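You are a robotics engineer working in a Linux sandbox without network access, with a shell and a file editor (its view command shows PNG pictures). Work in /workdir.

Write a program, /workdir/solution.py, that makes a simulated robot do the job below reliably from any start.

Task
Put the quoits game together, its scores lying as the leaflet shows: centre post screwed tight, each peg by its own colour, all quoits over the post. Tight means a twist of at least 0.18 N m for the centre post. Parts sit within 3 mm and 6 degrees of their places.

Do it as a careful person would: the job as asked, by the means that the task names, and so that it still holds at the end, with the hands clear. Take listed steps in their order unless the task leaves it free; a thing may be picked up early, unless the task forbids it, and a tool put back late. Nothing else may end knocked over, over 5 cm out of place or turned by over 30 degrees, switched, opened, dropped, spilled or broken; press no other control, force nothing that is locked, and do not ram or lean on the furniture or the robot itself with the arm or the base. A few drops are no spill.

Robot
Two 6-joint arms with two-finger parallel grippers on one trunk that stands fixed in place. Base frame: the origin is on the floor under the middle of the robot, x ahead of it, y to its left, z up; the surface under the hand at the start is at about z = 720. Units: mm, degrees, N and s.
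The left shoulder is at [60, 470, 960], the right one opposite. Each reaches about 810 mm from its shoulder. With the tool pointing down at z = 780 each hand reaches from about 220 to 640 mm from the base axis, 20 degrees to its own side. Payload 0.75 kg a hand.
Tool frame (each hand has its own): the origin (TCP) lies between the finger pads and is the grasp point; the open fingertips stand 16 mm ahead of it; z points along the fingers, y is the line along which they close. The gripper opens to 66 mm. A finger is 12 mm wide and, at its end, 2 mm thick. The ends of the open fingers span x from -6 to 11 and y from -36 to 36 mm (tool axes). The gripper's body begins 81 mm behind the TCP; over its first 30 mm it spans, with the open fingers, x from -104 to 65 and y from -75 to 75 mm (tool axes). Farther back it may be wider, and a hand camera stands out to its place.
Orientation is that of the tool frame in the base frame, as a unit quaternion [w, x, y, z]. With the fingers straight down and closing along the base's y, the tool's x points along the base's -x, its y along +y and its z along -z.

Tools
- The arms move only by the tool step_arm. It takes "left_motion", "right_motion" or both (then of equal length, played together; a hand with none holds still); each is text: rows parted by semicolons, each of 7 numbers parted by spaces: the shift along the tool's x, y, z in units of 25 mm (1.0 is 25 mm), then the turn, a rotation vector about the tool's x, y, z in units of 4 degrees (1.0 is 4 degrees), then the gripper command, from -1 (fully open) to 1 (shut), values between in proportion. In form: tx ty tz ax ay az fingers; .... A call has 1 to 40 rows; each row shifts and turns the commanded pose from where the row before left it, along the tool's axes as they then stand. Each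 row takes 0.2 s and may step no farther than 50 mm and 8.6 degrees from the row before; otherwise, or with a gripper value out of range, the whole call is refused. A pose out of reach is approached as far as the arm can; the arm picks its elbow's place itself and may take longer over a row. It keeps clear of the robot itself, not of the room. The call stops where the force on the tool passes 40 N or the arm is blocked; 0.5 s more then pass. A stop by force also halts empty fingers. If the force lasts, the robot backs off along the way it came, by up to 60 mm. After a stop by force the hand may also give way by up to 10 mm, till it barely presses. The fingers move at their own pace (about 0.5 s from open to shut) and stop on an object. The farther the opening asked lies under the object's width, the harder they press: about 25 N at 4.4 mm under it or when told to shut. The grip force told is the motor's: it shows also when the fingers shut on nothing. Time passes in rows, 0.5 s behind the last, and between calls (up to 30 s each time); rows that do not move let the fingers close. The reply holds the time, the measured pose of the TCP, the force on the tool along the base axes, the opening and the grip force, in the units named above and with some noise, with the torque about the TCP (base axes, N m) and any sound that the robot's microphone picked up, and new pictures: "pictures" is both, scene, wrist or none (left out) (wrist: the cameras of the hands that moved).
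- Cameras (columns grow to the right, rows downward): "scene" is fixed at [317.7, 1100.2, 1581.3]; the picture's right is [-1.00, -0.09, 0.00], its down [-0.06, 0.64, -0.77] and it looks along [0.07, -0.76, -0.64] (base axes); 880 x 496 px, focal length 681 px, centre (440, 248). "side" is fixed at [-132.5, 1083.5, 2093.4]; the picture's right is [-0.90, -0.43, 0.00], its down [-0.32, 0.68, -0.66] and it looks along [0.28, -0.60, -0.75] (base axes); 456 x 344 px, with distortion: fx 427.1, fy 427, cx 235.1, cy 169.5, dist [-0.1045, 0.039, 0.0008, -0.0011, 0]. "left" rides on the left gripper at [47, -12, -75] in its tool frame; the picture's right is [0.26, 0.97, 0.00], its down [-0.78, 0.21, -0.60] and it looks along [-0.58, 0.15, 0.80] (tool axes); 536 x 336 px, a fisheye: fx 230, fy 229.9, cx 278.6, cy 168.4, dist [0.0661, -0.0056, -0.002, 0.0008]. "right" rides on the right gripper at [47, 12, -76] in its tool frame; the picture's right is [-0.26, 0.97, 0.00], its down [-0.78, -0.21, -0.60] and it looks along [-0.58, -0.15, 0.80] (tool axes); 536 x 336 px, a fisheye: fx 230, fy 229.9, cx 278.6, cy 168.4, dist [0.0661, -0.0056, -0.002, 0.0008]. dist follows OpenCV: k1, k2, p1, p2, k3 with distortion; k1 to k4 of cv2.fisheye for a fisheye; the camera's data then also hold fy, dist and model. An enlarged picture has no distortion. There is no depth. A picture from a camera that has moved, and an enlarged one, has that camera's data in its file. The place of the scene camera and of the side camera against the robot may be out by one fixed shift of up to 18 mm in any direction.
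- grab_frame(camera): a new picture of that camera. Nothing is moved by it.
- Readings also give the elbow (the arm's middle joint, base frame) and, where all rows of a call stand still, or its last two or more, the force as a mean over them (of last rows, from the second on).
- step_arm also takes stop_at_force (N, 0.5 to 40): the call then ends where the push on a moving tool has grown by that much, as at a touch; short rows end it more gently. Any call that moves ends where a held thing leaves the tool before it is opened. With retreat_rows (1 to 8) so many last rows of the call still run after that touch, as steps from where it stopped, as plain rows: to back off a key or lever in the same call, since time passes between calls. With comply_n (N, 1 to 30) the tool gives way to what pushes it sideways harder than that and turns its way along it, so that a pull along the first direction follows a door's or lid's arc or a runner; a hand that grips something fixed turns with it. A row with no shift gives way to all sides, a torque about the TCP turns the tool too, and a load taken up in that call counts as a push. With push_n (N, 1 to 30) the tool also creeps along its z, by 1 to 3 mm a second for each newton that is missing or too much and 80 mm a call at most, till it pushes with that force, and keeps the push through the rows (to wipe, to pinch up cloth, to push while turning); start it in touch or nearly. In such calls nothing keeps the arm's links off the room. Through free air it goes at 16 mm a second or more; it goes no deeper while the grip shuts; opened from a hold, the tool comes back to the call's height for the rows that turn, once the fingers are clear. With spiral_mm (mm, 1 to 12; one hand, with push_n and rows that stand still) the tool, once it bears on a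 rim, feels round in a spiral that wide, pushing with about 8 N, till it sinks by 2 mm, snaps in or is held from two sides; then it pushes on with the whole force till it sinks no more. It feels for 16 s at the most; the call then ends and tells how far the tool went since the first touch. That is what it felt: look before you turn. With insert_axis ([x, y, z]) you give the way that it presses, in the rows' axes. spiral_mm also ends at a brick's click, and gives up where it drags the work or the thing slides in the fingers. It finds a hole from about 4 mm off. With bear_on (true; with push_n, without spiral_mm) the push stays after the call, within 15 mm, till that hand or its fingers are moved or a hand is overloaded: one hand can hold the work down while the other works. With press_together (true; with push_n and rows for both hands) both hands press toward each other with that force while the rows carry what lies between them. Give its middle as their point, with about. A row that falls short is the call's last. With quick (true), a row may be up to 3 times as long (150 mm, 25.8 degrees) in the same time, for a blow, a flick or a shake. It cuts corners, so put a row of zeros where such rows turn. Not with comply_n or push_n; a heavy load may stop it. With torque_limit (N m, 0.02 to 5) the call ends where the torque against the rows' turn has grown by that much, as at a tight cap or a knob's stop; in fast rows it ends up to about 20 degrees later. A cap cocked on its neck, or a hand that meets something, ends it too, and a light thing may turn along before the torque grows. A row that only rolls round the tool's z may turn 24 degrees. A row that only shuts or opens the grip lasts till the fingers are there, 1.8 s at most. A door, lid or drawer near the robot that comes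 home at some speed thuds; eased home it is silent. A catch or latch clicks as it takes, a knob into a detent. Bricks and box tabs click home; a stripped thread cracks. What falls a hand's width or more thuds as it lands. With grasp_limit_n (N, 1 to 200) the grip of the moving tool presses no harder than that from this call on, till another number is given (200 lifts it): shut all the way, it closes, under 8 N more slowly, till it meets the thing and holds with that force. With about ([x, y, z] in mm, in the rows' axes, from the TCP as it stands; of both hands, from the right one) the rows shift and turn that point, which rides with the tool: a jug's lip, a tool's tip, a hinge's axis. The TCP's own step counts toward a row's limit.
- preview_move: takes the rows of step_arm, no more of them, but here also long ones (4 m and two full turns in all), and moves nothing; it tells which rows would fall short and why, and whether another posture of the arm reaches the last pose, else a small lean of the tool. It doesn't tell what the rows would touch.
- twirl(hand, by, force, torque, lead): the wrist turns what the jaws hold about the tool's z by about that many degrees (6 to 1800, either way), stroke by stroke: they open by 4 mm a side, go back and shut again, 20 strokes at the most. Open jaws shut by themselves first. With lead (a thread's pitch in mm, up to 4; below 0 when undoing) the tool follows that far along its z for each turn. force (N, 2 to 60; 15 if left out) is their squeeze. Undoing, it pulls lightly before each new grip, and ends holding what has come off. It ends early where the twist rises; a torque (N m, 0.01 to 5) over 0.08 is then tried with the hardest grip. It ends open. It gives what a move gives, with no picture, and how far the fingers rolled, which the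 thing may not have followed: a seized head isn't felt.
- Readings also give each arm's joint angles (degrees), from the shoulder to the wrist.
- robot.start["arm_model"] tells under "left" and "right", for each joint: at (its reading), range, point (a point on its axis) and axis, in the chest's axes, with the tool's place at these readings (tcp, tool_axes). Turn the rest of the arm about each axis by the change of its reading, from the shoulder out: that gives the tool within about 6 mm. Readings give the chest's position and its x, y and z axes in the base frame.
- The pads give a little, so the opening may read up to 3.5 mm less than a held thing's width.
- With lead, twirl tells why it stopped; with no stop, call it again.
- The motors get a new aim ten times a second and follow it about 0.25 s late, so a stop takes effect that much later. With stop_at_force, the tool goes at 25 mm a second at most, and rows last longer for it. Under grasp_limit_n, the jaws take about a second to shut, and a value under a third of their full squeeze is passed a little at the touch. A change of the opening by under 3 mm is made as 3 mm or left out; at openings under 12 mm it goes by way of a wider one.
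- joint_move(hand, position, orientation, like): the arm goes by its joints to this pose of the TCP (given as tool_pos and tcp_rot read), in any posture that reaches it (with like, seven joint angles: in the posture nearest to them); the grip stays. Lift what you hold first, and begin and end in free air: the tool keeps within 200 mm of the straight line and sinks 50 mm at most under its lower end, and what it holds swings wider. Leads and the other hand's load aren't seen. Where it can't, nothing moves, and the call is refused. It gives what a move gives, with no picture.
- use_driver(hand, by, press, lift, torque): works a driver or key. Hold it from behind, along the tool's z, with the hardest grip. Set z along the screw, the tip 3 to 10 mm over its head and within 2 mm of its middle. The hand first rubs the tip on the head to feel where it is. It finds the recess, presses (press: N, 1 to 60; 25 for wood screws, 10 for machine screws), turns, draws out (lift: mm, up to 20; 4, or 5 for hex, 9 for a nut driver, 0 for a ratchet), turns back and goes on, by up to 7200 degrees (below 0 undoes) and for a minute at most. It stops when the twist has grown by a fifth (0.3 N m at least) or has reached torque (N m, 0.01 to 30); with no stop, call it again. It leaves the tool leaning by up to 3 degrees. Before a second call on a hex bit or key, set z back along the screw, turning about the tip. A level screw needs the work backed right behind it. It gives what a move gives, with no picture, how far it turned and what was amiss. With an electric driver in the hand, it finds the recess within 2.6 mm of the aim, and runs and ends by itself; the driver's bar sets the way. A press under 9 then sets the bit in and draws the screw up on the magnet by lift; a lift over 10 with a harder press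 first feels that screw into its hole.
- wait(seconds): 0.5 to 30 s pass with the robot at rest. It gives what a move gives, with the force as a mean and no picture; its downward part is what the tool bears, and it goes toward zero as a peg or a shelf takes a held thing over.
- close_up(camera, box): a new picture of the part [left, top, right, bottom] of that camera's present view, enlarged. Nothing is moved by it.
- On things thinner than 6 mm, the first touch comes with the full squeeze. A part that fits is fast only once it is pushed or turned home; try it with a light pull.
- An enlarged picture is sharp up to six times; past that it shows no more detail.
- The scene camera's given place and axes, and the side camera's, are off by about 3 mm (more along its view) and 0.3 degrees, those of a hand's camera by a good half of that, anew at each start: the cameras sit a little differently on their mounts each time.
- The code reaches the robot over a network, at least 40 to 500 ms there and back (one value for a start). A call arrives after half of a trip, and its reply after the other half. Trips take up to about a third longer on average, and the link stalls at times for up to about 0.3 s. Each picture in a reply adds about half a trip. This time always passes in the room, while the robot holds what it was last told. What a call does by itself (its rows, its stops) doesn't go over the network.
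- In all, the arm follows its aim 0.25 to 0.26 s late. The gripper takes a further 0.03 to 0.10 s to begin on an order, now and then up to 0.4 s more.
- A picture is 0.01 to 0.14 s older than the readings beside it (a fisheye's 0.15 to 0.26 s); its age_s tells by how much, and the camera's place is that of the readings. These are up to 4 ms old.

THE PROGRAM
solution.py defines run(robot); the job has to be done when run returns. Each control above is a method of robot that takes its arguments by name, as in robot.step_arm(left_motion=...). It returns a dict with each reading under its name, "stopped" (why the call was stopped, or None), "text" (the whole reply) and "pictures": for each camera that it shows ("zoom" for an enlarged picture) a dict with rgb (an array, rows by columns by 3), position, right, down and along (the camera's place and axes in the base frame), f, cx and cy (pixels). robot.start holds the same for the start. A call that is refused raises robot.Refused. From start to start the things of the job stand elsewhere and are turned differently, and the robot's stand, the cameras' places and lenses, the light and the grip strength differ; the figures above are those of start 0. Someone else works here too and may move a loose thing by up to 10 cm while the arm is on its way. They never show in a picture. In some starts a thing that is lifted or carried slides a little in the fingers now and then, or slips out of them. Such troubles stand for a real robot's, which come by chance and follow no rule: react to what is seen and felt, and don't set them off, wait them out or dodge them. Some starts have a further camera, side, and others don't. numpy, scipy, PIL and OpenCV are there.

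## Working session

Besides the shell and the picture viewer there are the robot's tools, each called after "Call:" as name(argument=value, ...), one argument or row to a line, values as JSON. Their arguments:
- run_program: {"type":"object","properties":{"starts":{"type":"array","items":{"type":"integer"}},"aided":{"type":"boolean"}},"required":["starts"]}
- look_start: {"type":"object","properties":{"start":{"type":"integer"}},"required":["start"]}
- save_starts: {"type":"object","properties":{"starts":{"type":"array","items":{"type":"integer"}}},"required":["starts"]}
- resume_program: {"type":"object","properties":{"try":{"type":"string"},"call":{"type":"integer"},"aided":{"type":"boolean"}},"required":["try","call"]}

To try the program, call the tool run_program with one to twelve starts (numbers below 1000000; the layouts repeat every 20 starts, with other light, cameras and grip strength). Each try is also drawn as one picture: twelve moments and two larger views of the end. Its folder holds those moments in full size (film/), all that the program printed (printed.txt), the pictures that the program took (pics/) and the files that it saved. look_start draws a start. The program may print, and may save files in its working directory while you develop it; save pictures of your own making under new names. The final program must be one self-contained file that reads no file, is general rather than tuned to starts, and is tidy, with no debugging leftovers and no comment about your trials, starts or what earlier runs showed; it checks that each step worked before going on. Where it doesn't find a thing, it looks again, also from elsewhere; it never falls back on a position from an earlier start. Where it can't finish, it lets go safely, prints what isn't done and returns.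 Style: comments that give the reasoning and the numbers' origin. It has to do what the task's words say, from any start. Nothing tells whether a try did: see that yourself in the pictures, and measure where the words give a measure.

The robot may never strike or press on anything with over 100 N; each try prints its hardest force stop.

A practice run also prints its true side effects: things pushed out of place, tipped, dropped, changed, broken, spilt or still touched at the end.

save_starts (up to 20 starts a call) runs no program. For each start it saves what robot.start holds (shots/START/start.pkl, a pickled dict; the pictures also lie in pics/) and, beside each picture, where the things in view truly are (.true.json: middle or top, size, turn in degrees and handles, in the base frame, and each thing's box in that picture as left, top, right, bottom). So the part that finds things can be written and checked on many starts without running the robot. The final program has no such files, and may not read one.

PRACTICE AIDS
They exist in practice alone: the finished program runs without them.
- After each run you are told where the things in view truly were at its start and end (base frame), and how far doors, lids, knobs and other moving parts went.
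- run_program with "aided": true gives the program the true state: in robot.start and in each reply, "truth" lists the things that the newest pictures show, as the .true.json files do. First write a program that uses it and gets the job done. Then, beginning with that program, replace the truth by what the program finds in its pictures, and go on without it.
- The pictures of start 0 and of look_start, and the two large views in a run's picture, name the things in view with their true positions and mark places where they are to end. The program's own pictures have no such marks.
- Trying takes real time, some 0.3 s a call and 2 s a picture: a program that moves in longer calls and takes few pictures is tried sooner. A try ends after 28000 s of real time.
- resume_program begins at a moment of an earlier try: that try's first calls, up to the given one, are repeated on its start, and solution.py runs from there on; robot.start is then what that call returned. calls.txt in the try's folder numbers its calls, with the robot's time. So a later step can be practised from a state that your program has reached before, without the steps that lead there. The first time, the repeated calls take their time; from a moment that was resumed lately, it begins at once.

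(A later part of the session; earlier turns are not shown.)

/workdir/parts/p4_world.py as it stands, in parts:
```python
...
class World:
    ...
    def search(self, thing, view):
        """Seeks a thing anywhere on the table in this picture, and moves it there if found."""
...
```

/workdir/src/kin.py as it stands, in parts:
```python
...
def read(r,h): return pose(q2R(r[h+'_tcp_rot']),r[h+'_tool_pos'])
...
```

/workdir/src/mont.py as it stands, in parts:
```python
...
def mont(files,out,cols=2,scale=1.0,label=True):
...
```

Call:
run_program(
  starts=[0,1,2,3,4,5,6,7,8,9],
  aided=true,
)

```text
start 0: the program ran to its end; ended at 38 s after 19 calls; force stops 0; side effects: none; picture: runs/021_start0/film.png
truly, at the start (base frame, mm): lower cross bar middle [369.0, 209.0, 739.0], turned 39.0 degrees; upper cross bar middle [477.0, -68.0, 732.0], turned 92.0 degrees; red quoit peg middle [531.0, 349.0, 772.0], turned -91.0 degrees; blue quoit peg middle [532.0, 453.0, 772.0], turned -91.0 degrees; green quoit peg middle [530.0, 297.0, 772.0], turned -91.0 degrees; yellow quoit peg middle [531.0, 401.0, 772.0], turned -91.0 degrees; rope quoit middle [300.0, -295.0, 727.0], turned -121.0 degrees; rope quoit middle [420.0, -275.0, 727.0], turned -90.0 degrees; rope quoit middle [560.0, -363.0, 727.0], turned 111.0 degrees; centre post middle [328.0, 406.0, 733.0], turned 123.0 degrees
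truly, at the end (base frame, mm): lower cross bar middle [369.0, 209.0, 739.0], turned 39.0 degrees; upper cross bar middle [477.0, -68.0, 732.0], turned 92.0 degrees; red quoit peg middle [531.0, 349.0, 772.0], turned -91.0 degrees; blue quoit peg middle [532.0, 453.0, 772.0], turned -91.0 degrees; green quoit peg middle [530.0, 297.0, 772.0], turned -91.0 degrees; yellow quoit peg middle [531.0, 401.0, 772.0], turned -91.0 degrees; rope quoit middle [300.0, -295.0, 727.0], turned -121.0 degrees; rope quoit middle [420.0, -275.0, 727.0], turned -90.0 degrees; rope quoit middle [560.0, -363.0, 727.0], turned 111.0 degrees; centre post middle [328.0, 406.0, 733.0], turned 123.0 degrees

start 1: the program ran to its end; ended at 39 s after 19 calls; force stops 0; side effects: none; picture: runs/021_start1/film.png
truly, at the start (base frame, mm): lower cross bar middle [373.0, 15.0, 739.0], turned -63.0 degrees; upper cross bar middle [534.0, -21.0, 732.0], turned -87.0 degrees; red quoit peg middle [462.0, 355.0, 772.0], turned -87.0 degrees; blue quoit peg middle [457.0, 459.0, 772.0], turned -87.0 degrees; green quoit peg middle [465.0, 303.0, 772.0], turned -87.0 degrees; yellow quoit peg middle [460.0, 407.0, 772.0], turned -87.0 degrees; rope quoit middle [354.0, -358.0, 727.0], turned -113.0 degrees; rope quoit middle [478.0, -234.0, 727.0], turned 104.0 degrees; rope quoit middle [656.0, -194.0, 727.0], turned 22.0 degrees; centre post middle [299.0, 205.0, 733.0], turned -168.0 degrees; leaflet middle [721.0, 145.0, 853.0], turned -86.0 degrees
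truly, at the end (base frame, mm): lower cross bar middle [373.0, 15.0, 739.0], turned -63.0 degrees; upper cross bar middle [534.0, -21.0, 732.0], turned -87.0 degrees; red quoit peg middle [462.0, 355.0, 772.0], turned -87.0 degrees; blue quoit peg middle [457.0, 459.0, 772.0], turned -87.0 degrees; green quoit peg middle [465.0, 303.0, 772.0], turned -87.0 degrees; yellow quoit peg middle [460.0, 407.0, 772.0], turned -87.0 degrees; rope quoit middle [354.0, -358.0, 727.0], turned -113.0 degrees; rope quoit middle [478.0, -234.0, 727.0], turned 104.0 degrees; rope quoit middle [656.0, -194.0, 727.0], turned 22.0 degrees; centre post middle [299.0, 205.0, 733.0], turned -168.0 degrees

start 2: the program ran to its end; ended at 38 s after 19 calls; force stops 0; side effects: none; picture: runs/021_start2/film.png
truly, at the start (base frame, mm): lower cross bar middle [362.0, 70.0, 739.0], turned -100.0 degrees; upper cross bar middle [583.0, 70.0, 732.0], turned -83.0 degrees; red quoit peg middle [539.0, 367.0, 772.0], turned -90.0 degrees; blue quoit peg middle [540.0, 471.0, 772.0], turned -90.0 degrees; green quoit peg middle [539.0, 315.0, 772.0], turned -90.0 degrees; yellow quoit peg middle [540.0, 419.0, 772.0], turned -90.0 degrees; rope quoit middle [319.0, -220.0, 727.0], turned 108.0 degrees; rope quoit middle [483.0, -191.0, 727.0], turned 55.0 degrees; rope quoit middle [636.0, -292.0, 727.0], turned 161.0 degrees; centre post middle [330.0, 311.0, 733.0], turned -77.0 degrees
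truly, at the end (base frame, mm): lower cross bar middle [362.0, 70.0, 739.0], turned -100.0 degrees; upper cross bar middle [583.0, 70.0, 732.0], turned -83.0 degrees; red quoit peg middle [539.0, 367.0, 772.0], turned -90.0 degrees; blue quoit peg middle [540.0, 471.0, 772.0], turned -90.0 degrees; green quoit peg middle [539.0, 315.0, 772.0], turned -90.0 degrees; yellow quoit peg middle [540.0, 419.0, 772.0], turned -90.0 degrees; rope quoit middle [319.0, -220.0, 727.0], turned 108.0 degrees; rope quoit middle [483.0, -191.0, 727.0], turned 55.0 degrees; rope quoit middle [636.0, -292.0, 727.0], turned 161.0 degrees; centre post middle [330.0, 311.0, 733.0], turned -77.0 degrees

start 3: the program ran to its end; ended at 40 s after 19 calls; force stops 0; side effects: none; picture: runs/021_start3/film.png
truly, at the start (base frame, mm): lower cross bar middle [519.0, 17.0, 739.0], turned 9.0 degrees; upper cross bar middle [552.0, -201.0, 732.0], turned -2.0 degrees; red quoit peg middle [531.0, 310.0, 772.0], turned -89.0 degrees; blue quoit peg middle [529.0, 414.0, 772.0], turned -89.0 degrees; green quoit peg middle [532.0, 258.0, 772.0], turned -89.0 degrees; yellow quoit peg middle [530.0, 362.0, 772.0], turned -89.0 degrees; rope quoit middle [324.0, -359.0, 727.0], turned 163.0 degrees; rope quoit middle [504.0, -323.0, 727.0], turned 147.0 degrees; rope quoit middle [692.0, -387.0, 727.0], turned -97.0 degrees; centre post middle [384.0, 137.0, 733.0], turned 51.0 degrees
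truly, at the end (base frame, mm): lower cross bar middle [519.0, 17.0, 739.0], turned 9.0 degrees; upper cross bar middle [552.0, -201.0, 732.0], turned -2.0 degrees; red quoit peg middle [531.0, 310.0, 772.0], turned -89.0 degrees; blue quoit peg middle [529.0, 414.0, 772.0], turned -89.0 degrees; green quoit peg middle [532.0, 258.0, 772.0], turned -89.0 degrees; yellow quoit peg middle [530.0, 362.0, 772.0], turned -89.0 degrees; rope quoit middle [324.0, -359.0, 727.0], turned 163.0 degrees; rope quoit middle [504.0, -323.0, 727.0], turned 147.0 degrees; rope quoit middle [692.0, -387.0, 727.0], turned -97.0 degrees; centre post middle [384.0, 137.0, 733.0], turned 51.0 degrees

start 4: the program ran to its end; ended at 42 s after 19 calls; force stops 0; side effects: none; picture: runs/021_start4/film.png
truly, at the start (base frame, mm): lower cross bar middle [347.0, 73.0, 739.0], turned -169.0 degrees; upper cross bar middle [354.0, -65.0, 732.0], turned 8.0 degrees; red quoit peg middle [350.0, 436.0, 772.0], turned -83.0 degrees; blue quoit peg middle [338.0, 539.0, 772.0], turned -83.0 degrees; green quoit peg middle [356.0, 384.0, 772.0], turned -83.0 degrees; yellow quoit peg middle [344.0, 487.0, 772.0], turned -83.0 degrees; rope quoit middle [225.0, -282.0, 727.0], turned -31.0 degrees; rope quoit middle [352.0, -216.0, 727.0], turned -42.0 degrees; rope quoit middle [651.0, -110.0, 727.0], turned -34.0 degrees; centre post middle [267.0, 270.0, 733.0], turned -44.0 degrees; leaflet middle [626.0, 228.0, 853.0], turned -84.0 degrees
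truly, at the end (base frame, mm): lower cross bar middle [347.0, 73.0, 739.0], turned -169.0 degrees; upper cross bar middle [354.0, -65.0, 732.0], turned 8.0 degrees; red quoit peg middle [350.0, 436.0, 772.0], turned -83.0 degrees; blue quoit peg middle [338.0, 539.0, 772.0], turned -83.0 degrees; green quoit peg middle [356.0, 384.0, 772.0], turned -83.0 degrees; yellow quoit peg middle [344.0, 487.0, 772.0], turned -83.0 degrees; rope quoit middle [225.0, -282.0, 727.0], turned -31.0 degrees; rope quoit middle [352.0, -216.0, 727.0], turned -42.0 degrees; rope quoit middle [651.0, -110.0, 727.0], turned -34.0 degrees; centre post middle [267.0, 270.0, 733.0], turned -44.0 degrees

start 5: the program ran to its end; ended at 39 s after 19 calls; force stops 0; side effects: none; picture: runs/021_start5/film.png
truly, at the start (base frame, mm): lower cross bar middle [436.0, 135.0, 739.0], turned 2.0 degrees; upper cross bar middle [241.0, -92.0, 732.0], turned -90.0 degrees; red quoit peg middle [487.0, 319.0, 772.0], turned -88.0 degrees; blue quoit peg middle [484.0, 423.0, 772.0], turned -88.0 degrees; green quoit peg middle [489.0, 267.0, 772.0], turned -88.0 degrees; yellow quoit peg middle [485.0, 371.0, 772.0], turned -88.0 degrees; rope quoit middle [397.0, -21.0, 727.0], turned 23.0 degrees; rope quoit middle [473.0, -163.0, 727.0], turned -86.0 degrees; rope quoit middle [579.0, -313.0, 727.0], turned 165.0 degrees; centre post middle [344.0, 348.0, 733.0], turned -171.0 degrees
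truly, at the end (base frame, mm): lower cross bar middle [436.0, 135.0, 739.0], turned 2.0 degrees; upper cross bar middle [241.0, -92.0, 732.0], turned -90.0 degrees; red quoit peg middle [487.0, 319.0, 772.0], turned -88.0 degrees; blue quoit peg middle [484.0, 423.0, 772.0], turned -88.0 degrees; green quoit peg middle [489.0, 267.0, 772.0], turned -88.0 degrees; yellow quoit peg middle [485.0, 371.0, 772.0], turned -88.0 degrees; rope quoit middle [397.0, -21.0, 727.0], turned 23.0 degrees; rope quoit middle [473.0, -163.0, 727.0], turned -86.0 degrees; rope quoit middle [579.0, -313.0, 727.0], turned 165.0 degrees; centre post middle [344.0, 348.0, 733.0], turned -171.0 degrees

start 6: the program ran to its end; ended at 39 s after 19 calls; force stops 0; side effects: none; picture: runs/021_start6/film.png
truly, at the start (base frame, mm): lower cross bar middle [383.0, 53.0, 739.0], turned 39.0 degrees; upper cross bar middle [419.0, -133.0, 732.0], turned 23.0 degrees; red quoit peg middle [458.0, 265.0, 772.0], turned -86.0 degrees; blue quoit peg middle [452.0, 368.0, 772.0], turned -86.0 degrees; green quoit peg middle [462.0, 213.0, 772.0], turned -86.0 degrees; yellow quoit peg middle [455.0, 316.0, 772.0], turned -86.0 degrees; rope quoit middle [298.0, -322.0, 727.0], turned -102.0 degrees; rope quoit middle [435.0, -350.0, 727.0], turned -40.0 degrees; rope quoit middle [716.0, -301.0, 727.0], turned 42.0 degrees; centre post middle [357.0, 279.0, 733.0], turned 11.0 degrees
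truly, at the end (base frame, mm): lower cross bar middle [383.0, 53.0, 739.0], turned 39.0 degrees; upper cross bar middle [419.0, -133.0, 732.0], turned 23.0 degrees; red quoit peg middle [458.0, 265.0, 772.0], turned -86.0 degrees; blue quoit peg middle [452.0, 368.0, 772.0], turned -86.0 degrees; green quoit peg middle [462.0, 213.0, 772.0], turned -86.0 degrees; yellow quoit peg middle [455.0, 316.0, 772.0], turned -86.0 degrees; rope quoit middle [298.0, -322.0, 727.0], turned -102.0 degrees; rope quoit middle [435.0, -350.0, 727.0], turned -40.0 degrees; rope quoit middle [716.0, -301.0, 727.0], turned 42.0 degrees; centre post middle [357.0, 279.0, 733.0], turned 11.0 degrees

start 7: the program ran to its end; ended at 40 s after 19 calls; force stops 0; side effects: none; picture: runs/021_start7/film.png
truly, at the start (base frame, mm): lower cross bar middle [322.0, 168.0, 739.0], turned -7.0 degrees; upper cross bar middle [372.0, -4.0, 732.0], turned 47.0 degrees; red quoit peg middle [435.0, 339.0, 772.0], turned -87.0 degrees; blue quoit peg middle [430.0, 443.0, 772.0], turned -87.0 degrees; green quoit peg middle [438.0, 287.0, 772.0], turned -87.0 degrees; yellow quoit peg middle [433.0, 391.0, 772.0], turned -87.0 degrees; rope quoit middle [254.0, -284.0, 727.0], turned 118.0 degrees; rope quoit middle [410.0, -262.0, 727.0], turned -109.0 degrees; rope quoit middle [698.0, -220.0, 727.0], turned 17.0 degrees; centre post middle [220.0, 328.0, 733.0], turned 85.0 degrees; leaflet middle [655.0, 144.0, 853.0], turned -89.0 degrees
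truly, at the end (base frame, mm): lower cross bar middle [322.0, 168.0, 739.0], turned -7.0 degrees; upper cross bar middle [372.0, -4.0, 732.0], turned 47.0 degrees; red quoit peg middle [435.0, 339.0, 772.0], turned -87.0 degrees; blue quoit peg middle [430.0, 443.0, 772.0], turned -87.0 degrees; green quoit peg middle [438.0, 287.0, 772.0], turned -87.0 degrees; yellow quoit peg middle [433.0, 391.0, 772.0], turned -87.0 degrees; rope quoit middle [254.0, -284.0, 727.0], turned 118.0 degrees; rope quoit middle [410.0, -262.0, 727.0], turned -109.0 degrees; rope quoit middle [698.0, -220.0, 727.0], turned 17.0 degrees; centre post middle [220.0, 328.0, 733.0], turned 85.0 degrees

start 8: the program ran to its end; ended at 43 s after 19 calls; force stops 0; side effects: none; picture: runs/021_start8/film.png
truly, at the start (base frame, mm): lower cross bar middle [453.0, 261.0, 739.0], turned -88.0 degrees; upper cross bar middle [492.0, -28.0, 732.0], turned -9.0 degrees; red quoit peg middle [539.0, 345.0, 772.0], turned -96.0 degrees; blue quoit peg middle [549.0, 448.0, 772.0], turned -96.0 degrees; green quoit peg middle [534.0, 293.0, 772.0], turned -96.0 degrees; yellow quoit peg middle [544.0, 396.0, 772.0], turned -96.0 degrees; rope quoit middle [282.0, -295.0, 727.0], turned -99.0 degrees; rope quoit middle [378.0, -173.0, 727.0], turned -43.0 degrees; rope quoit middle [542.0, -243.0, 727.0], turned -48.0 degrees; centre post middle [338.0, 220.0, 733.0], turned -85.0 degrees
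truly, at the end (base frame, mm): lower cross bar middle [453.0, 261.0, 739.0], turned -88.0 degrees; upper cross bar middle [492.0, -28.0, 732.0], turned -9.0 degrees; red quoit peg middle [539.0, 345.0, 772.0], turned -96.0 degrees; blue quoit peg middle [549.0, 448.0, 772.0], turned -96.0 degrees; green quoit peg middle [534.0, 293.0, 772.0], turned -96.0 degrees; yellow quoit peg middle [544.0, 396.0, 772.0], turned -96.0 degrees; rope quoit middle [282.0, -295.0, 727.0], turned -99.0 degrees; rope quoit middle [378.0, -173.0, 727.0], turned -43.0 degrees; rope quoit middle [542.0, -243.0, 727.0], turned -48.0 degrees; centre post middle [338.0, 220.0, 733.0], turned -85.0 degrees

start 9: the program ran to its end; ended at 49 s after 19 calls; force stops 0; side effects: none; picture: runs/021_start9/film.png
truly, at the start (base frame, mm): lower cross bar middle [426.0, -50.0, 739.0], turned -57.0 degrees; upper cross bar middle [602.0, -104.0, 732.0], turned -89.0 degrees; red quoit peg middle [587.0, 251.0, 772.0], turned -96.0 degrees; blue quoit peg middle [597.0, 354.0, 772.0], turned -96.0 degrees; green quoit peg middle [582.0, 199.0, 772.0], turned -96.0 degrees; yellow quoit peg middle [592.0, 302.0, 772.0], turned -96.0 degrees; rope quoit middle [360.0, -385.0, 727.0], turned 141.0 degrees; rope quoit middle [379.0, -243.0, 727.0], turned -81.0 degrees; rope quoit middle [570.0, -350.0, 727.0], turned 105.0 degrees; centre post middle [454.0, 154.0, 733.0], turned -36.0 degrees; ant moat middle [551.0, 913.0, 731.0], turned -96.0 degrees
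truly, at the end (base frame, mm): lower cross bar middle [426.0, -50.0, 739.0], turned -57.0 degrees; upper cross bar middle [602.0, -104.0, 732.0], turned -89.0 degrees; red quoit peg middle [587.0, 251.0, 772.0], turned -96.0 degrees; blue quoit peg middle [597.0, 354.0, 772.0], turned -96.0 degrees; green quoit peg middle [582.0, 199.0, 772.0], turned -96.0 degrees; yellow quoit peg middle [592.0, 302.0, 772.0], turned -96.0 degrees; rope quoit middle [360.0, -385.0, 727.0], turned 141.0 degrees; rope quoit middle [379.0, -243.0, 727.0], turned -81.0 degrees; rope quoit middle [570.0, -350.0, 727.0], turned 105.0 degrees; centre post middle [454.0, 154.0, 733.0], turned -36.0 degrees
```

Call:
run_program(
  starts=[10,11,12,13,14,15,16,17,18,19],
  aided=true,
)

```text
start 10: the program ran to its end; ended at 40 s after 19 calls; force stops 0; side effects: none; picture: runs/022_start10/film.png
truly, at the start (base frame, mm): lower cross bar middle [337.0, 77.0, 739.0], turned 88.0 degrees; upper cross bar middle [553.0, -8.0, 732.0], turned -105.0 degrees; red quoit peg middle [537.0, 264.0, 772.0], turned -92.0 degrees; blue quoit peg middle [541.0, 368.0, 772.0], turned -92.0 degrees; green quoit peg middle [535.0, 212.0, 772.0], turned -92.0 degrees; yellow quoit peg middle [539.0, 316.0, 772.0], turned -92.0 degrees; rope quoit middle [377.0, -179.0, 727.0], turned -176.0 degrees; rope quoit middle [361.0, -329.0, 727.0], turned -59.0 degrees; rope quoit middle [523.0, -261.0, 727.0], turned 87.0 degrees; centre post middle [437.0, 181.0, 733.0], turned 144.0 degrees
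truly, at the end (base frame, mm): lower cross bar middle [337.0, 77.0, 739.0], turned 88.0 degrees; upper cross bar middle [553.0, -8.0, 732.0], turned -105.0 degrees; red quoit peg middle [537.0, 264.0, 772.0], turned -92.0 degrees; blue quoit peg middle [541.0, 368.0, 772.0], turned -92.0 degrees; green quoit peg middle [535.0, 212.0, 772.0], turned -92.0 degrees; yellow quoit peg middle [539.0, 316.0, 772.0], turned -92.0 degrees; rope quoit middle [377.0, -179.0, 727.0], turned -176.0 degrees; rope quoit middle [361.0, -329.0, 727.0], turned -59.0 degrees; rope quoit middle [523.0, -261.0, 727.0], turned 87.0 degrees; centre post middle [437.0, 181.0, 733.0], turned 144.0 degrees

start 11: the program ran to its end; ended at 34 s after 19 calls; force stops 0; side effects: none; picture: runs/022_start11/film.png
truly, at the start (base frame, mm): lower cross bar middle [436.0, -31.0, 739.0], turned -93.0 degrees; upper cross bar middle [320.0, 60.0, 732.0], turned 106.0 degrees; red quoit peg middle [559.0, 231.0, 772.0], turned -97.0 degrees; blue quoit peg middle [572.0, 334.0, 772.0], turned -97.0 degrees; green quoit peg middle [553.0, 179.0, 772.0], turned -97.0 degrees; yellow quoit peg middle [565.0, 283.0, 772.0], turned -97.0 degrees; rope quoit middle [298.0, -301.0, 727.0], turned -98.0 degrees; rope quoit middle [441.0, -379.0, 727.0], turned -49.0 degrees; rope quoit middle [552.0, -96.0, 727.0], turned -15.0 degrees; centre post middle [352.0, 264.0, 733.0], turned -53.0 degrees
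truly, at the end (base frame, mm): lower cross bar middle [436.0, -31.0, 739.0], turned -93.0 degrees; upper cross bar middle [320.0, 60.0, 732.0], turned 106.0 degrees; red quoit peg middle [559.0, 231.0, 772.0], turned -97.0 degrees; blue quoit peg middle [572.0, 334.0, 772.0], turned -97.0 degrees; green quoit peg middle [553.0, 179.0, 772.0], turned -97.0 degrees; yellow quoit peg middle [565.0, 283.0, 772.0], turned -97.0 degrees; rope quoit middle [298.0, -301.0, 727.0], turned -98.0 degrees; rope quoit middle [441.0, -379.0, 727.0], turned -49.0 degrees; rope quoit middle [552.0, -96.0, 727.0], turned -15.0 degrees; centre post middle [352.0, 264.0, 733.0], turned -53.0 degrees

start 12: the program ran to its end; ended at 35 s after 19 calls; force stops 0; side effects: none; picture: runs/022_start12/film.png
truly, at the start (base frame, mm): lower cross bar middle [447.0, 28.0, 739.0], turned -84.0 degrees; upper cross bar middle [507.0, -174.0, 732.0], turned 5.0 degrees; red quoit peg middle [490.0, 323.0, 772.0], turned -85.0 degrees; blue quoit peg middle [482.0, 427.0, 772.0], turned -85.0 degrees; green quoit peg middle [494.0, 272.0, 772.0], turned -85.0 degrees; yellow quoit peg middle [486.0, 375.0, 772.0], turned -85.0 degrees; rope quoit middle [355.0, -401.0, 727.0], turned 86.0 degrees; rope quoit middle [506.0, -289.0, 727.0], turned -72.0 degrees; rope quoit middle [699.0, -355.0, 727.0], turned -119.0 degrees; centre post middle [340.0, 274.0, 733.0], turned 94.0 degrees
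truly, at the end (base frame, mm): lower cross bar middle [447.0, 28.0, 739.0], turned -84.0 degrees; upper cross bar middle [507.0, -174.0, 732.0], turned 5.0 degrees; red quoit peg middle [490.0, 323.0, 772.0], turned -85.0 degrees; blue quoit peg middle [482.0, 427.0, 772.0], turned -85.0 degrees; green quoit peg middle [494.0, 272.0, 772.0], turned -85.0 degrees; yellow quoit peg middle [486.0, 375.0, 772.0], turned -85.0 degrees; rope quoit middle [355.0, -401.0, 727.0], turned 86.0 degrees; rope quoit middle [506.0, -289.0, 727.0], turned -72.0 degrees; rope quoit middle [699.0, -355.0, 727.0], turned -119.0 degrees; centre post middle [340.0, 274.0, 733.0], turned 94.0 degrees

start 13: the program ran to its end; ended at 75 s after 28 calls; force stops 0; side effects: none; picture: runs/022_start13/film.png
truly, at the start (base frame, mm): lower cross bar middle [352.0, 237.0, 739.0], turned -11.0 degrees; upper cross bar middle [358.0, -66.0, 732.0], turned 3.0 degrees; red quoit peg middle [491.0, 404.0, 772.0], turned -91.0 degrees; blue quoit peg middle [492.0, 508.0, 772.0], turned -91.0 degrees; green quoit peg middle [490.0, 352.0, 772.0], turned -91.0 degrees; yellow quoit peg middle [492.0, 456.0, 772.0], turned -91.0 degrees; rope quoit middle [295.0, -252.0, 727.0], turned 0.0 degrees; rope quoit middle [417.0, -264.0, 727.0], turned -22.0 degrees; rope quoit middle [561.0, -226.0, 727.0], turned -95.0 degrees; centre post middle [334.0, 429.0, 733.0], turned -96.0 degrees; leaflet middle [644.0, 111.0, 853.0], turned -99.0 degrees
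truly, at the end (base frame, mm): lower cross bar middle [352.0, 237.0, 739.0], turned -11.0 degrees; upper cross bar middle [358.0, -66.0, 732.0], turned 3.0 degrees; red quoit peg middle [491.0, 404.0, 772.0], turned -91.0 degrees; blue quoit peg middle [492.0, 508.0, 772.0], turned -91.0 degrees; green quoit peg middle [490.0, 352.0, 772.0], turned -91.0 degrees; yellow quoit peg middle [492.0, 456.0, 772.0], turned -91.0 degrees; rope quoit middle [295.0, -252.0, 727.0], turned 0.0 degrees; rope quoit middle [417.0, -264.0, 727.0], turned -22.0 degrees; rope quoit middle [561.0, -226.0, 727.0], turned -95.0 degrees; centre post middle [334.0, 429.0, 733.0], turned -96.0 degrees; leaflet middle [644.0, 111.0, 853.0], turned -99.0 degrees

start 14: the program ran to its end; ended at 36 s after 19 calls; force stops 0; side effects: none; picture: runs/022_start14/film.png
truly, at the start (base frame, mm): lower cross bar middle [310.0, 72.0, 739.0], turned -132.0 degrees; upper cross bar middle [400.0, -109.0, 732.0], turned -177.0 degrees; red quoit peg middle [431.0, 327.0, 772.0], turned -90.0 degrees; blue quoit peg middle [432.0, 431.0, 772.0], turned -90.0 degrees; green quoit peg middle [431.0, 275.0, 772.0], turned -90.0 degrees; yellow quoit peg middle [431.0, 379.0, 772.0], turned -90.0 degrees; rope quoit middle [230.0, -339.0, 727.0], turned -148.0 degrees; rope quoit middle [360.0, -223.0, 727.0], turned 179.0 degrees; rope quoit middle [493.0, -222.0, 727.0], turned 160.0 degrees; centre post middle [273.0, 370.0, 733.0], turned 109.0 degrees; leaflet middle [597.0, 183.0, 853.0], turned -93.0 degrees
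truly, at the end (base frame, mm): lower cross bar middle [310.0, 72.0, 739.0], turned -132.0 degrees; upper cross bar middle [400.0, -109.0, 732.0], turned -177.0 degrees; red quoit peg middle [431.0, 327.0, 772.0], turned -90.0 degrees; blue quoit peg middle [432.0, 431.0, 772.0], turned -90.0 degrees; green quoit peg middle [431.0, 275.0, 772.0], turned -90.0 degrees; yellow quoit peg middle [431.0, 379.0, 772.0], turned -90.0 degrees; rope quoit middle [230.0, -339.0, 727.0], turned -148.0 degrees; rope quoit middle [360.0, -223.0, 727.0], turned 179.0 degrees; rope quoit middle [493.0, -222.0, 727.0], turned 160.0 degrees; centre post middle [273.0, 370.0, 733.0], turned 109.0 degrees

start 15: the program ran to its end; ended at 35 s after 19 calls; force stops 0; side effects: none; picture: runs/022_start15/film.png
truly, at the start (base frame, mm): lower cross bar middle [546.0, -23.0, 739.0], turned 88.0 degrees; upper cross bar middle [459.0, -223.0, 732.0], turned -177.0 degrees; red quoit peg middle [510.0, 234.0, 772.0], turned -89.0 degrees; blue quoit peg middle [508.0, 338.0, 772.0], turned -89.0 degrees; green quoit peg middle [511.0, 182.0, 772.0], turned -89.0 degrees; yellow quoit peg middle [509.0, 286.0, 772.0], turned -89.0 degrees; rope quoit middle [325.0, -463.0, 727.0], turned 33.0 degrees; rope quoit middle [336.0, -326.0, 727.0], turned -77.0 degrees; rope quoit middle [489.0, -370.0, 727.0], turned 106.0 degrees; centre post middle [379.0, 99.0, 733.0], turned -138.0 degrees
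truly, at the end (base frame, mm): lower cross bar middle [546.0, -23.0, 739.0], turned 88.0 degrees; upper cross bar middle [459.0, -223.0, 732.0], turned -177.0 degrees; red quoit peg middle [510.0, 234.0, 772.0], turned -89.0 degrees; blue quoit peg middle [508.0, 338.0, 772.0], turned -89.0 degrees; green quoit peg middle [511.0, 182.0, 772.0], turned -89.0 degrees; yellow quoit peg middle [509.0, 286.0, 772.0], turned -89.0 degrees; rope quoit middle [325.0, -463.0, 727.0], turned 33.0 degrees; rope quoit middle [336.0, -326.0, 727.0], turned -77.0 degrees; rope quoit middle [489.0, -370.0, 727.0], turned 106.0 degrees; centre post middle [379.0, 99.0, 733.0], turned -138.0 degrees; ant moat middle [397.0, 888.0, 731.0], turned -89.0 degrees

start 16: the program ran to its end; ended at 35 s after 19 calls; force stops 0; side effects: none; picture: runs/022_start16/film.png
truly, at the start (base frame, mm): lower cross bar middle [294.0, 91.0, 739.0], turned 102.0 degrees; upper cross bar middle [497.0, 146.0, 732.0], turned -142.0 degrees; red quoit peg middle [493.0, 359.0, 772.0], turned -84.0 degrees; blue quoit peg middle [483.0, 462.0, 772.0], turned -84.0 degrees; green quoit peg middle [499.0, 307.0, 772.0], turned -84.0 degrees; yellow quoit peg middle [488.0, 410.0, 772.0], turned -84.0 degrees; rope quoit middle [309.0, -131.0, 727.0], turned 8.0 degrees; rope quoit middle [509.0, -386.0, 727.0], turned 39.0 degrees; rope quoit middle [656.0, -200.0, 727.0], turned 93.0 degrees; centre post middle [403.0, 302.0, 733.0], turned 176.0 degrees
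truly, at the end (base frame, mm): lower cross bar middle [294.0, 91.0, 739.0], turned 102.0 degrees; upper cross bar middle [497.0, 146.0, 732.0], turned -142.0 degrees; red quoit peg middle [493.0, 359.0, 772.0], turned -84.0 degrees; blue quoit peg middle [483.0, 462.0, 772.0], turned -84.0 degrees; green quoit peg middle [499.0, 307.0, 772.0], turned -84.0 degrees; yellow quoit peg middle [488.0, 410.0, 772.0], turned -84.0 degrees; rope quoit middle [309.0, -131.0, 727.0], turned 8.0 degrees; rope quoit middle [509.0, -386.0, 727.0], turned 39.0 degrees; rope quoit middle [656.0, -200.0, 727.0], turned 93.0 degrees; centre post middle [403.0, 302.0, 733.0], turned 176.0 degrees

start 17: the program ran to its end; ended at 35 s after 19 calls; force stops 0; side effects: none; picture: runs/022_start17/film.png
truly, at the start (base frame, mm): lower cross bar middle [357.0, 94.0, 739.0], turned -123.0 degrees; upper cross bar middle [517.0, 183.0, 732.0], turned 101.0 degrees; red quoit peg middle [479.0, 434.0, 772.0], turned -84.0 degrees; blue quoit peg middle [469.0, 538.0, 772.0], turned -84.0 degrees; green quoit peg middle [484.0, 383.0, 772.0], turned -84.0 degrees; yellow quoit peg middle [474.0, 486.0, 772.0], turned -84.0 degrees; rope quoit middle [327.0, -257.0, 727.0], turned 20.0 degrees; rope quoit middle [500.0, -274.0, 727.0], turned -166.0 degrees; rope quoit middle [633.0, -174.0, 727.0], turned -62.0 degrees; centre post middle [291.0, 388.0, 733.0], turned -4.0 degrees; leaflet middle [717.0, 268.0, 853.0], turned -80.0 degrees
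truly, at the end (base frame, mm): lower cross bar middle [357.0, 94.0, 739.0], turned -123.0 degrees; upper cross bar middle [517.0, 183.0, 732.0], turned 101.0 degrees; red quoit peg middle [479.0, 434.0, 772.0], turned -84.0 degrees; blue quoit peg middle [469.0, 538.0, 772.0], turned -84.0 degrees; green quoit peg middle [484.0, 383.0, 772.0], turned -84.0 degrees; yellow quoit peg middle [474.0, 486.0, 772.0], turned -84.0 degrees; rope quoit middle [327.0, -257.0, 727.0], turned 20.0 degrees; rope quoit middle [500.0, -274.0, 727.0], turned -166.0 degrees; rope quoit middle [633.0, -174.0, 727.0], turned -62.0 degrees; centre post middle [291.0, 388.0, 733.0], turned -4.0 degrees

start 18: the program ran to its end; ended at 37 s after 19 calls; force stops 0; side effects: none; picture: runs/022_start18/film.png
truly, at the start (base frame, mm): lower cross bar middle [449.0, 293.0, 739.0], turned -81.0 degrees; upper cross bar middle [575.0, -49.0, 732.0], turned 90.0 degrees; red quoit peg middle [539.0, 342.0, 772.0], turned -90.0 degrees; blue quoit peg middle [539.0, 446.0, 772.0], turned -90.0 degrees; green quoit peg middle [539.0, 290.0, 772.0], turned -90.0 degrees; yellow quoit peg middle [539.0, 394.0, 772.0], turned -90.0 degrees; rope quoit middle [391.0, -343.0, 727.0], turned 36.0 degrees; rope quoit middle [393.0, -40.0, 727.0], turned 94.0 degrees; rope quoit middle [658.0, -281.0, 727.0], turned -70.0 degrees; centre post middle [342.0, 284.0, 733.0], turned -57.0 degrees; leaflet middle [742.0, 113.0, 853.0], turned -92.0 degrees
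truly, at the end (base frame, mm): lower cross bar middle [449.0, 293.0, 739.0], turned -81.0 degrees; upper cross bar middle [575.0, -49.0, 732.0], turned 90.0 degrees; red quoit peg middle [539.0, 342.0, 772.0], turned -90.0 degrees; blue quoit peg middle [539.0, 446.0, 772.0], turned -90.0 degrees; green quoit peg middle [539.0, 290.0, 772.0], turned -90.0 degrees; yellow quoit peg middle [539.0, 394.0, 772.0], turned -90.0 degrees; rope quoit middle [391.0, -343.0, 727.0], turned 36.0 degrees; rope quoit middle [393.0, -40.0, 727.0], turned 94.0 degrees; rope quoit middle [658.0, -281.0, 727.0], turned -70.0 degrees; centre post middle [342.0, 284.0, 733.0], turned -57.0 degrees

start 19: the program ran to its end; ended at 42 s after 19 calls; force stops 0; side effects: none; picture: runs/022_start19/film.png
truly, at the start (base frame, mm): lower cross bar middle [334.0, 7.0, 739.0], turned 80.0 degrees; upper cross bar middle [566.0, -75.0, 732.0], turned 128.0 degrees; red quoit peg middle [534.0, 199.0, 772.0], turned -92.0 degrees; blue quoit peg middle [537.0, 303.0, 772.0], turned -92.0 degrees; green quoit peg middle [532.0, 147.0, 772.0], turned -92.0 degrees; yellow quoit peg middle [535.0, 251.0, 772.0], turned -92.0 degrees; rope quoit middle [307.0, -387.0, 727.0], turned 36.0 degrees; rope quoit middle [492.0, -312.0, 727.0], turned -134.0 degrees; rope quoit middle [687.0, -326.0, 727.0], turned 97.0 degrees; centre post middle [313.0, 253.0, 733.0], turned -51.0 degrees; leaflet middle [794.0, -54.0, 853.0], turned -93.0 degrees
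truly, at the end (base frame, mm): lower cross bar middle [334.0, 7.0, 739.0], turned 80.0 degrees; upper cross bar middle [566.0, -75.0, 732.0], turned 128.0 degrees; red quoit peg middle [534.0, 199.0, 772.0], turned -92.0 degrees; blue quoit peg middle [537.0, 303.0, 772.0], turned -92.0 degrees; green quoit peg middle [532.0, 147.0, 772.0], turned -92.0 degrees; yellow quoit peg middle [535.0, 251.0, 772.0], turned -92.0 degrees; rope quoit middle [307.0, -387.0, 727.0], turned 36.0 degrees; rope quoit middle [492.0, -312.0, 727.0], turned -134.0 degrees; rope quoit middle [687.0, -326.0, 727.0], turned 97.0 degrees; centre post middle [313.0, 253.0, 733.0], turned -51.0 degrees; ant moat middle [456.0, 858.0, 731.0], turned -92.0 degrees
```

```bash
cd /workdir; mkdir -p sv; for i in $(seq 0 19); do d=$(ls -d runs/02[12]_start$i); ln -sfn ../$d sv/$i; done
python3 - <<'EOF'
import re,numpy as np,cv2,sys
sys.path.insert(0,'src'); import mont
for i in range(20):
    t=open(f'sv/{i}/dbg.txt').read(); out=[]
    for m in re.finditer(r'cmp (.*?) \[(.*?)\] true \[(.*?)\]',t):
        a=np.array(m[2].split(),float); b=np.array(m[3].split(','),float); out.append('%.0f'%np.linalg.norm(a-b))
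    print(i,re.search('leaflet.*',t)[0],' '.join(out),[l for l in t.split('\n') if l[:2] in('SE','SW')])
ims=[cv2.imread(f'sv/{i}/leaf.png') for i in range(20)]
mont.mont([im[200:532,330:670] for im in ims],'v/a.png',5,0.85)
EOF
```

```text
0 leaflet 0.49 [669.    70.   719.35] -12.17 5 3 7 8 6 7 8 2 3 4 []
1 leaflet 0.42 [629.   138.   719.42] 3.33 4 4 308 5 4 5 4 2 3 1 5 []
2 leaflet 0.51 [669.   111.5  719.25] 2.0 7 8 8 9 9 9 9 6 6 4 []
3 leaflet 0.46 [715.5   25.5  718.92] -1.5 8 7 8 9 8 9 7 6 6 5 []
4 leaflet 0.47 [527.5  228.   719.78] 6.0 2 2 5 7 4 7 2 2 1 3 10 []
5 leaflet 0.5 [666.    -4.5  719.45] 10.5 7 3 9 10 9 10 8 6 6 9 []
6 leaflet 0.51 [648.5   44.5  719.99] -4.17 2 2 5 4 4 4 4 4 3 7 []
7 leaflet 0.53 [563.5  141.   719.12] 0.67 7 6 9 10 8 9 6 3 9 5 6 []
8 leaflet 0.37 [686.  144.5 725.4] -4.83 17 17 18 19 18 19 16 15 7 16 []
9 leaflet 0.34 [702.5   26.   719.31] -8.33 6 7 12 13 11 12 9 4 2 5 []
10 leaflet 0.47 [679.5   11.   718.68] -1.0 2 2 1 2 1 2 2 2 1 2 []
11 leaflet 0.49 [676.5  -64.5  720.38] -15.33 5 5 7 9 7 8 6 6 2 6 []
12 leaflet 0.47 [655.5   92.5  718.79] 2.0 2 2 2 1 1 1 2 1 2 2 []
13 leaflet 0.48 [557.   126.5  718.11] -10.0 4 3 5 7 5 574 5 2 4 3 8 ['SWEEP for lower bar left', 'SEEK yellow peg 0', 'SEEK yellow peg 90', 'SEEK yellow peg -90']
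14 leaflet 0.52 [502.   195.5  718.89] -2.83 3 4 4 4 4 4 3 4 3 2 8 []
15 leaflet 0.45 [710.   -94.   719.52] -0.17 4 3 5 6 5 5 5 3 2 3 []
16 leaflet 0.45 [698.    48.5  718.04] 2.5 7 9 11 359 10 11 8 7 13 13 []
17 leaflet 0.46 [622.  255.5 719.5] 10.5 2 2 2 553 1 2 2 3 4 3 5 []
18 leaflet 0.51 [643.5  112.5  719.15] -2.0 3 3 3 3 3 3 4 3 5 4 5 []
19 leaflet 0.33 [687.   -52.5  721.71] -4.17 12 13 9 296 10 7 7 18 20 23 12 []
```

View /workdir/v/a.png

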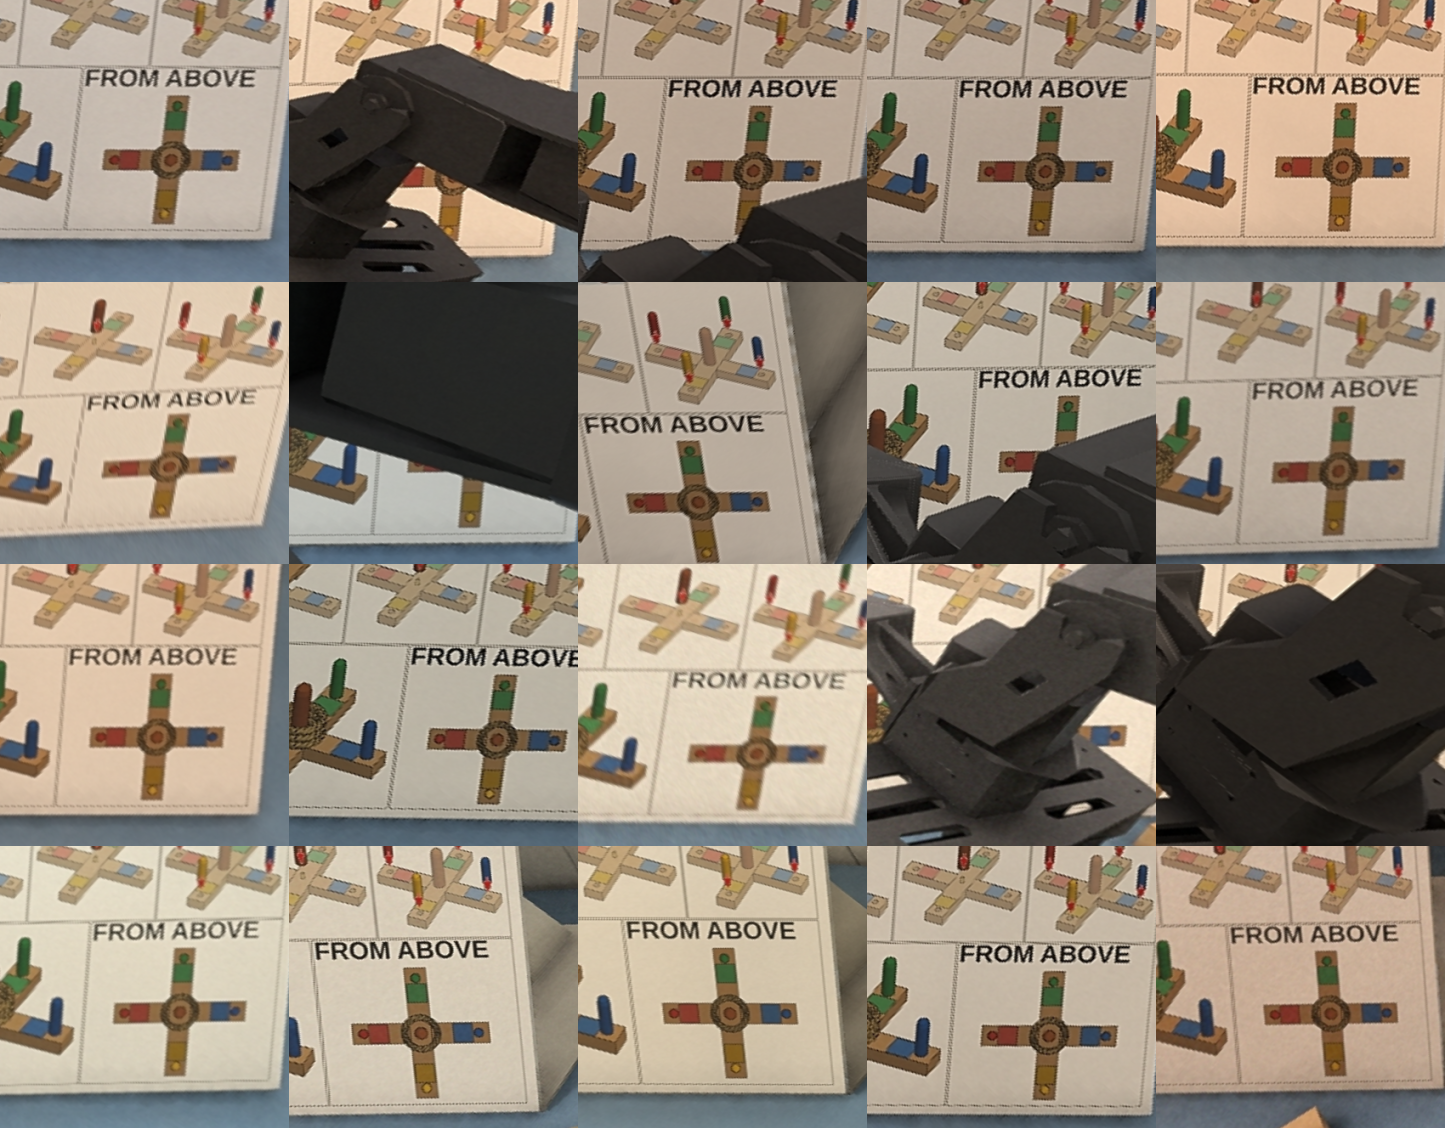

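```bash
cd /workdir; for i in 1 13 16 17 19 8; do echo "== $i"; grep -v cmp sv/$i/dbg.txt | sed 's/  */ /g' | cut -c1-260; done
```

```text
== 1
 look 000l FOUND-low[379. 15. 739.] FOUND-upp[539. -19. 732.] FOUND-cen[302. 207. 733.] FOUND-q1[ 486. -233. 727.]
 look 000r low:221/0.43! FOUND-low[374. 17. 739.] upp:134/1.00 FOUND-red[330. 76. 772.] cen:59/0.78 q1:93/1.00 FOUND-q2[ 655. -197. 727.] FOUND-q3[ 345. -356. 727.]
 look 002r low:195/1.00 upp:159/1.00 red:51/0.67 cen:76/0.87 q1:93/0.98 q2:83/0.96 q3:78/0.87
 look 004r low:93/1.00 upp:227/0.93 FOUND-gre[471. 310. 772.] FOUND-yel[466. 416. 772.] q1:98/0.99 q2:71/0.99
 look 006r low:25/1.00 upp:231/0.88 q1:97/0.99 q2:24/1.00
 look 008r low:120/0.99 upp:65/0.89 q3:97/1.00
 look 011l low:62/1.00 upp:122/0.97 red:34/0.41? cen:80/0.93 q3:43/1.00
 look 013l low:82/0.99 upp:195/0.95 FOUND-blu[462. 466. 772.] gre:51/1.00 yel:53/1.00 q1:84/0.96 q3:41/0.76
 look 015l upp:218/0.86 blu:48/1.00 gre:48/1.00 yel:51/1.00 q2:65/0.75
 look 017l low:69/0.97 upp:90/0.91 red:31/0.52? blu:44/1.00 gre:24/1.00 yel:45/0.98 cen:68/1.00
leaflet 0.42 [629. 138. 719.42] 3.33
calls 18
== 13
 look 000l FOUND-red[507. 412. 772.] FOUND-gre[500. 358. 772.] FOUND-cen[346. 450. 733.]
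 look 000r FOUND-upp[362. -66. 732.] FOUND-q1[ 305. -253. 727.] FOUND-q2[ 571. -218. 727.] FOUND-q3[ 428. -261. 727.]
 look 002r upp:214/1.00 q1:100/1.00 q2:90/1.00 q3:45/0.98
 look 004r upp:71/0.99 gre:35/0.97 q2:90/0.99 q3:87/0.94
 look 006r upp:79/0.83 q2:89/0.96 q3:59/1.00
 look 008r upp:156/0.99 q1:98/1.00 q3:36/1.00
 look 011l upp:135/0.43! FOUND-upp[362. -70. 731.] FOUND-yel[288. -55. 771.] cen:60/1.00 q1:58/0.98 q3:89/1.00
 look 013l upp:133/1.00 red:47/1.00 FOUND-blu[501. 517. 771.] gre:50/1.00 q2:41/0.95 q3:81/1.00
 look 015l upp:49/1.00 red:48/1.00 blu:49/1.00 gre:50/1.00 cen:24/1.00
 look 017l upp:68/0.92 red:43/1.00 blu:46/1.00 gre:45/1.00 cen:68/0.82
leaflet 0.48 [557. 126.5 718.11] -10.0
SWEEP for lower bar left
 look 020l FOUND-low[356. 234. 737.] upp:110/0.96 yel:47/0.55! cen:59/1.00 q1:86/1.00 q3:79/1.00
SEEK yellow peg 0
 look 023r low:99/0.99 upp:188/1.00 red:35/1.00 gre:31/0.84 yel:30/0.33? q2:88/0.97 q3:97/0.99
SEEK yellow peg 90
 look 025r low:106/0.98 upp:121/0.99 blu:37/0.65 gre:40/0.97 yel:35/0.37?
SEEK yellow peg -90
 look 027r low:89/0.76 upp:142/0.98 yel:34/0.00? FOUND-yel[263. -71. 771.] q1:62/0.98 q2:83/0.95 q3:85/1.00
calls 27
== 16
 look 000l FOUND-upp[499. 152. 732.] FOUND-red[497. 362. 772.] FOUND-gre[504. 308. 772.] FOUND-yel[497. 411. 772.] FOUND-cen[406. 304. 733.]
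 look 000r FOUND-low[294. 84. 739.] cen:45/0.60? FOUND-q1[ 300. -138. 727.] FOUND-q2[ 647. -219. 727.]
 look 002r low:135/0.97 cen:64/0.75 q1:95/1.00 q2:84/0.98
 look 004r upp:122/0.94 red:40/1.00 gre:41/1.00 cen:64/0.77 q2:69/0.96 FOUND-q3[ 505. -395. 726.]
 look 006r upp:79/0.55! q2:42/1.00 q3:96/0.99
 look 008r q1:66/1.00 q3:94/1.00
 look 011l low:179/1.00 upp:139/0.94 FOUND-blu[290. 160. 770.] q1:98/1.00
 look 013l upp:232/0.96 red:50/1.00 gre:54/1.00 yel:49/1.00 cen:57/0.77 q3:67/0.82
 look 015l upp:162/0.96 red:47/1.00 gre:47/1.00 yel:46/1.00 cen:42/1.00 q2:61/0.72
 look 017l low:42/0.94 upp:113/1.00 red:46/1.00 yel:46/1.00 cen:58/1.00
leaflet 0.45 [698. 48.5 718.04] 2.5
calls 18
== 17
 look 000l FOUND-low[353. 94. 739.] FOUND-upp[514. 183. 732.] FOUND-red[395. 187. 772.] FOUND-gre[483. 387. 772.] FOUND-cen[289. 395. 733.]
 look 000r low:106/1.00 upp:46/1.00 red:42/0.36? gre:37/0.84 FOUND-q1[ 336. -257. 727.] FOUND-q2[ 642. -167. 727.]
 look 002r low:92/0.99 red:48/0.23! FOUND-blu[311. 9. 772.] q1:86/1.00 q2:85/1.00 FOUND-q3[ 501. -272. 727.]
 look 004r low:63/1.00 upp:208/0.88 red:43/0.16? FOUND-red[474. 438. 772.] gre:42/0.76 q2:85/1.00 q3:96/1.00
 look 006r upp:90/0.74 q2:32/0.97 q3:98/0.98
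 look 008r upp:47/0.91 q1:98/1.00
 look 011l low:133/1.00 upp:201/0.96 blu:45/0.27? cen:76/0.99 q1:91/1.00
 look 013l low:62/1.00 upp:254/0.96 red:53/1.00 gre:51/1.00 FOUND-yel[472. 487. 772.] q1:44/1.00 q3:79/0.99
 look 015l upp:250/0.97 red:48/1.00 gre:47/1.00 yel:49/0.88 q2:65/0.94
 look 017l low:115/0.99 upp:55/1.00 red:42/1.00 gre:45/1.00 yel:41/0.85 cen:84/1.00
leaflet 0.46 [622. 255.5 719.5] 10.5
calls 18
== 19
 look 000l FOUND-low[335. -3. 739.] FOUND-red[528. 210. 772.] FOUND-gre[528. 156. 772.] FOUND-cen[304. 257. 733.] FOUND-q1[ 498. -301. 727.]
 look 000r low:112/0.60 FOUND-upp[593. -62. 732.] red:25/0.00? q1:95/0.99 FOUND-q2[ 299. -378. 727.] FOUND-q3[ 681. -327. 727.]
 look 002r low:185/0.82GATE! upp:165/0.80 cen:51/0.31! FOUND-cen[335. 318. 733.] q1:29/1.00 q2:87/0.90 q3:75/0.72
 look 004r low:59/0.22! upp:247/0.82 cen:28/0.96 q1:93/0.91 q3:79/0.92
 look 006r upp:181/0.72 q1:98/0.99GATE! FOUND-q1[ 481. -322. 728.] q3:81/0.88GATE! FOUND-q3[ 675. -346. 728.]
 look 008r upp:98/0.86 q1:65/0.92 q2:96/1.00 q3:78/0.99
 look 011l low:148/1.00 upp:67/0.29! red:46/1.00 FOUND-blu[340. 87. 773.] gre:46/1.00 FOUND-yel[531. 250. 773.] cen:77/0.16! FOUND-cen[310. 258. 734.] q1:35/0.63
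 look 013l upp:81/1.00GATE! FOUND-upp[556. -74. 733.] red:49/1.00 gre:47/1.00 yel:49/0.82 q1:76/0.92
 look 015l upp:133/0.88 red:51/1.00 gre:46/1.00 yel:50/1.00
 look 017l low:64/0.96 upp:71/0.97 blu:35/0.40? cen:83/1.00
leaflet 0.33 [687. -52.5 721.71] -4.17
calls 18
== 8
 look 000l FOUND-low[465. 265. 739.] FOUND-red[545. 357. 772.] FOUND-blu[543. 462. 772.] FOUND-yel[545. 410. 772.]
 look 000r low:189/0.67 FOUND-upp[508. -4. 732.] FOUND-cen[338. 254. 733.] FOUND-q1[ 393. -161. 727.] FOUND-q2[ 299. -291. 727.] FOUND-q3[ 552. -224. 727.]
 look 002r low:28/0.00? upp:70/0.97 cen:59/0.86 q1:96/1.00 q2:95/0.91 q3:87/0.75
 look 004r low:185/0.55! upp:206/0.90GATE! FOUND-upp[492. -30. 734.] cen:37/0.92 q3:93/0.13! FOUND-q3[ 541. -246. 728.]
 look 006r upp:159/0.82 q3:95/1.00
 look 008r upp:152/0.17! q1:99/0.86 q2:96/1.00GATE! FOUND-q2[ 272. -289. 732.]
 look 011l low:95/0.29! FOUND-gre[556. 303. 777.] cen:73/0.23! FOUND-cen[360. 238. 738.] q1:58/1.00 q2:45/1.00
 look 013l low:222/1.00 upp:178/0.17! FOUND-upp[492. -10. 738.] red:51/1.00 blu:45/1.00 gre:51/0.61 yel:50/1.00 q1:81/1.00GATE! FOUND-q1[ 379. -155. 733.] q3:60/0.00! FOUND-q3[ 545. -226. 733.]
 look 015l low:199/1.00 upp:137/0.95 red:48/1.00 blu:36/1.00 gre:46/0.39! FOUND-gre[535. 310. 778.] yel:46/0.98
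 look 017l low:166/1.00 upp:182/0.92 red:44/1.00 blu:43/1.00 gre:26/1.00 yel:42/0.98 cen:81/1.00GATE! FOUND-cen[337. 235. 738.]
leaflet 0.37 [686. 144.5 725.4] -4.83
calls 18
```

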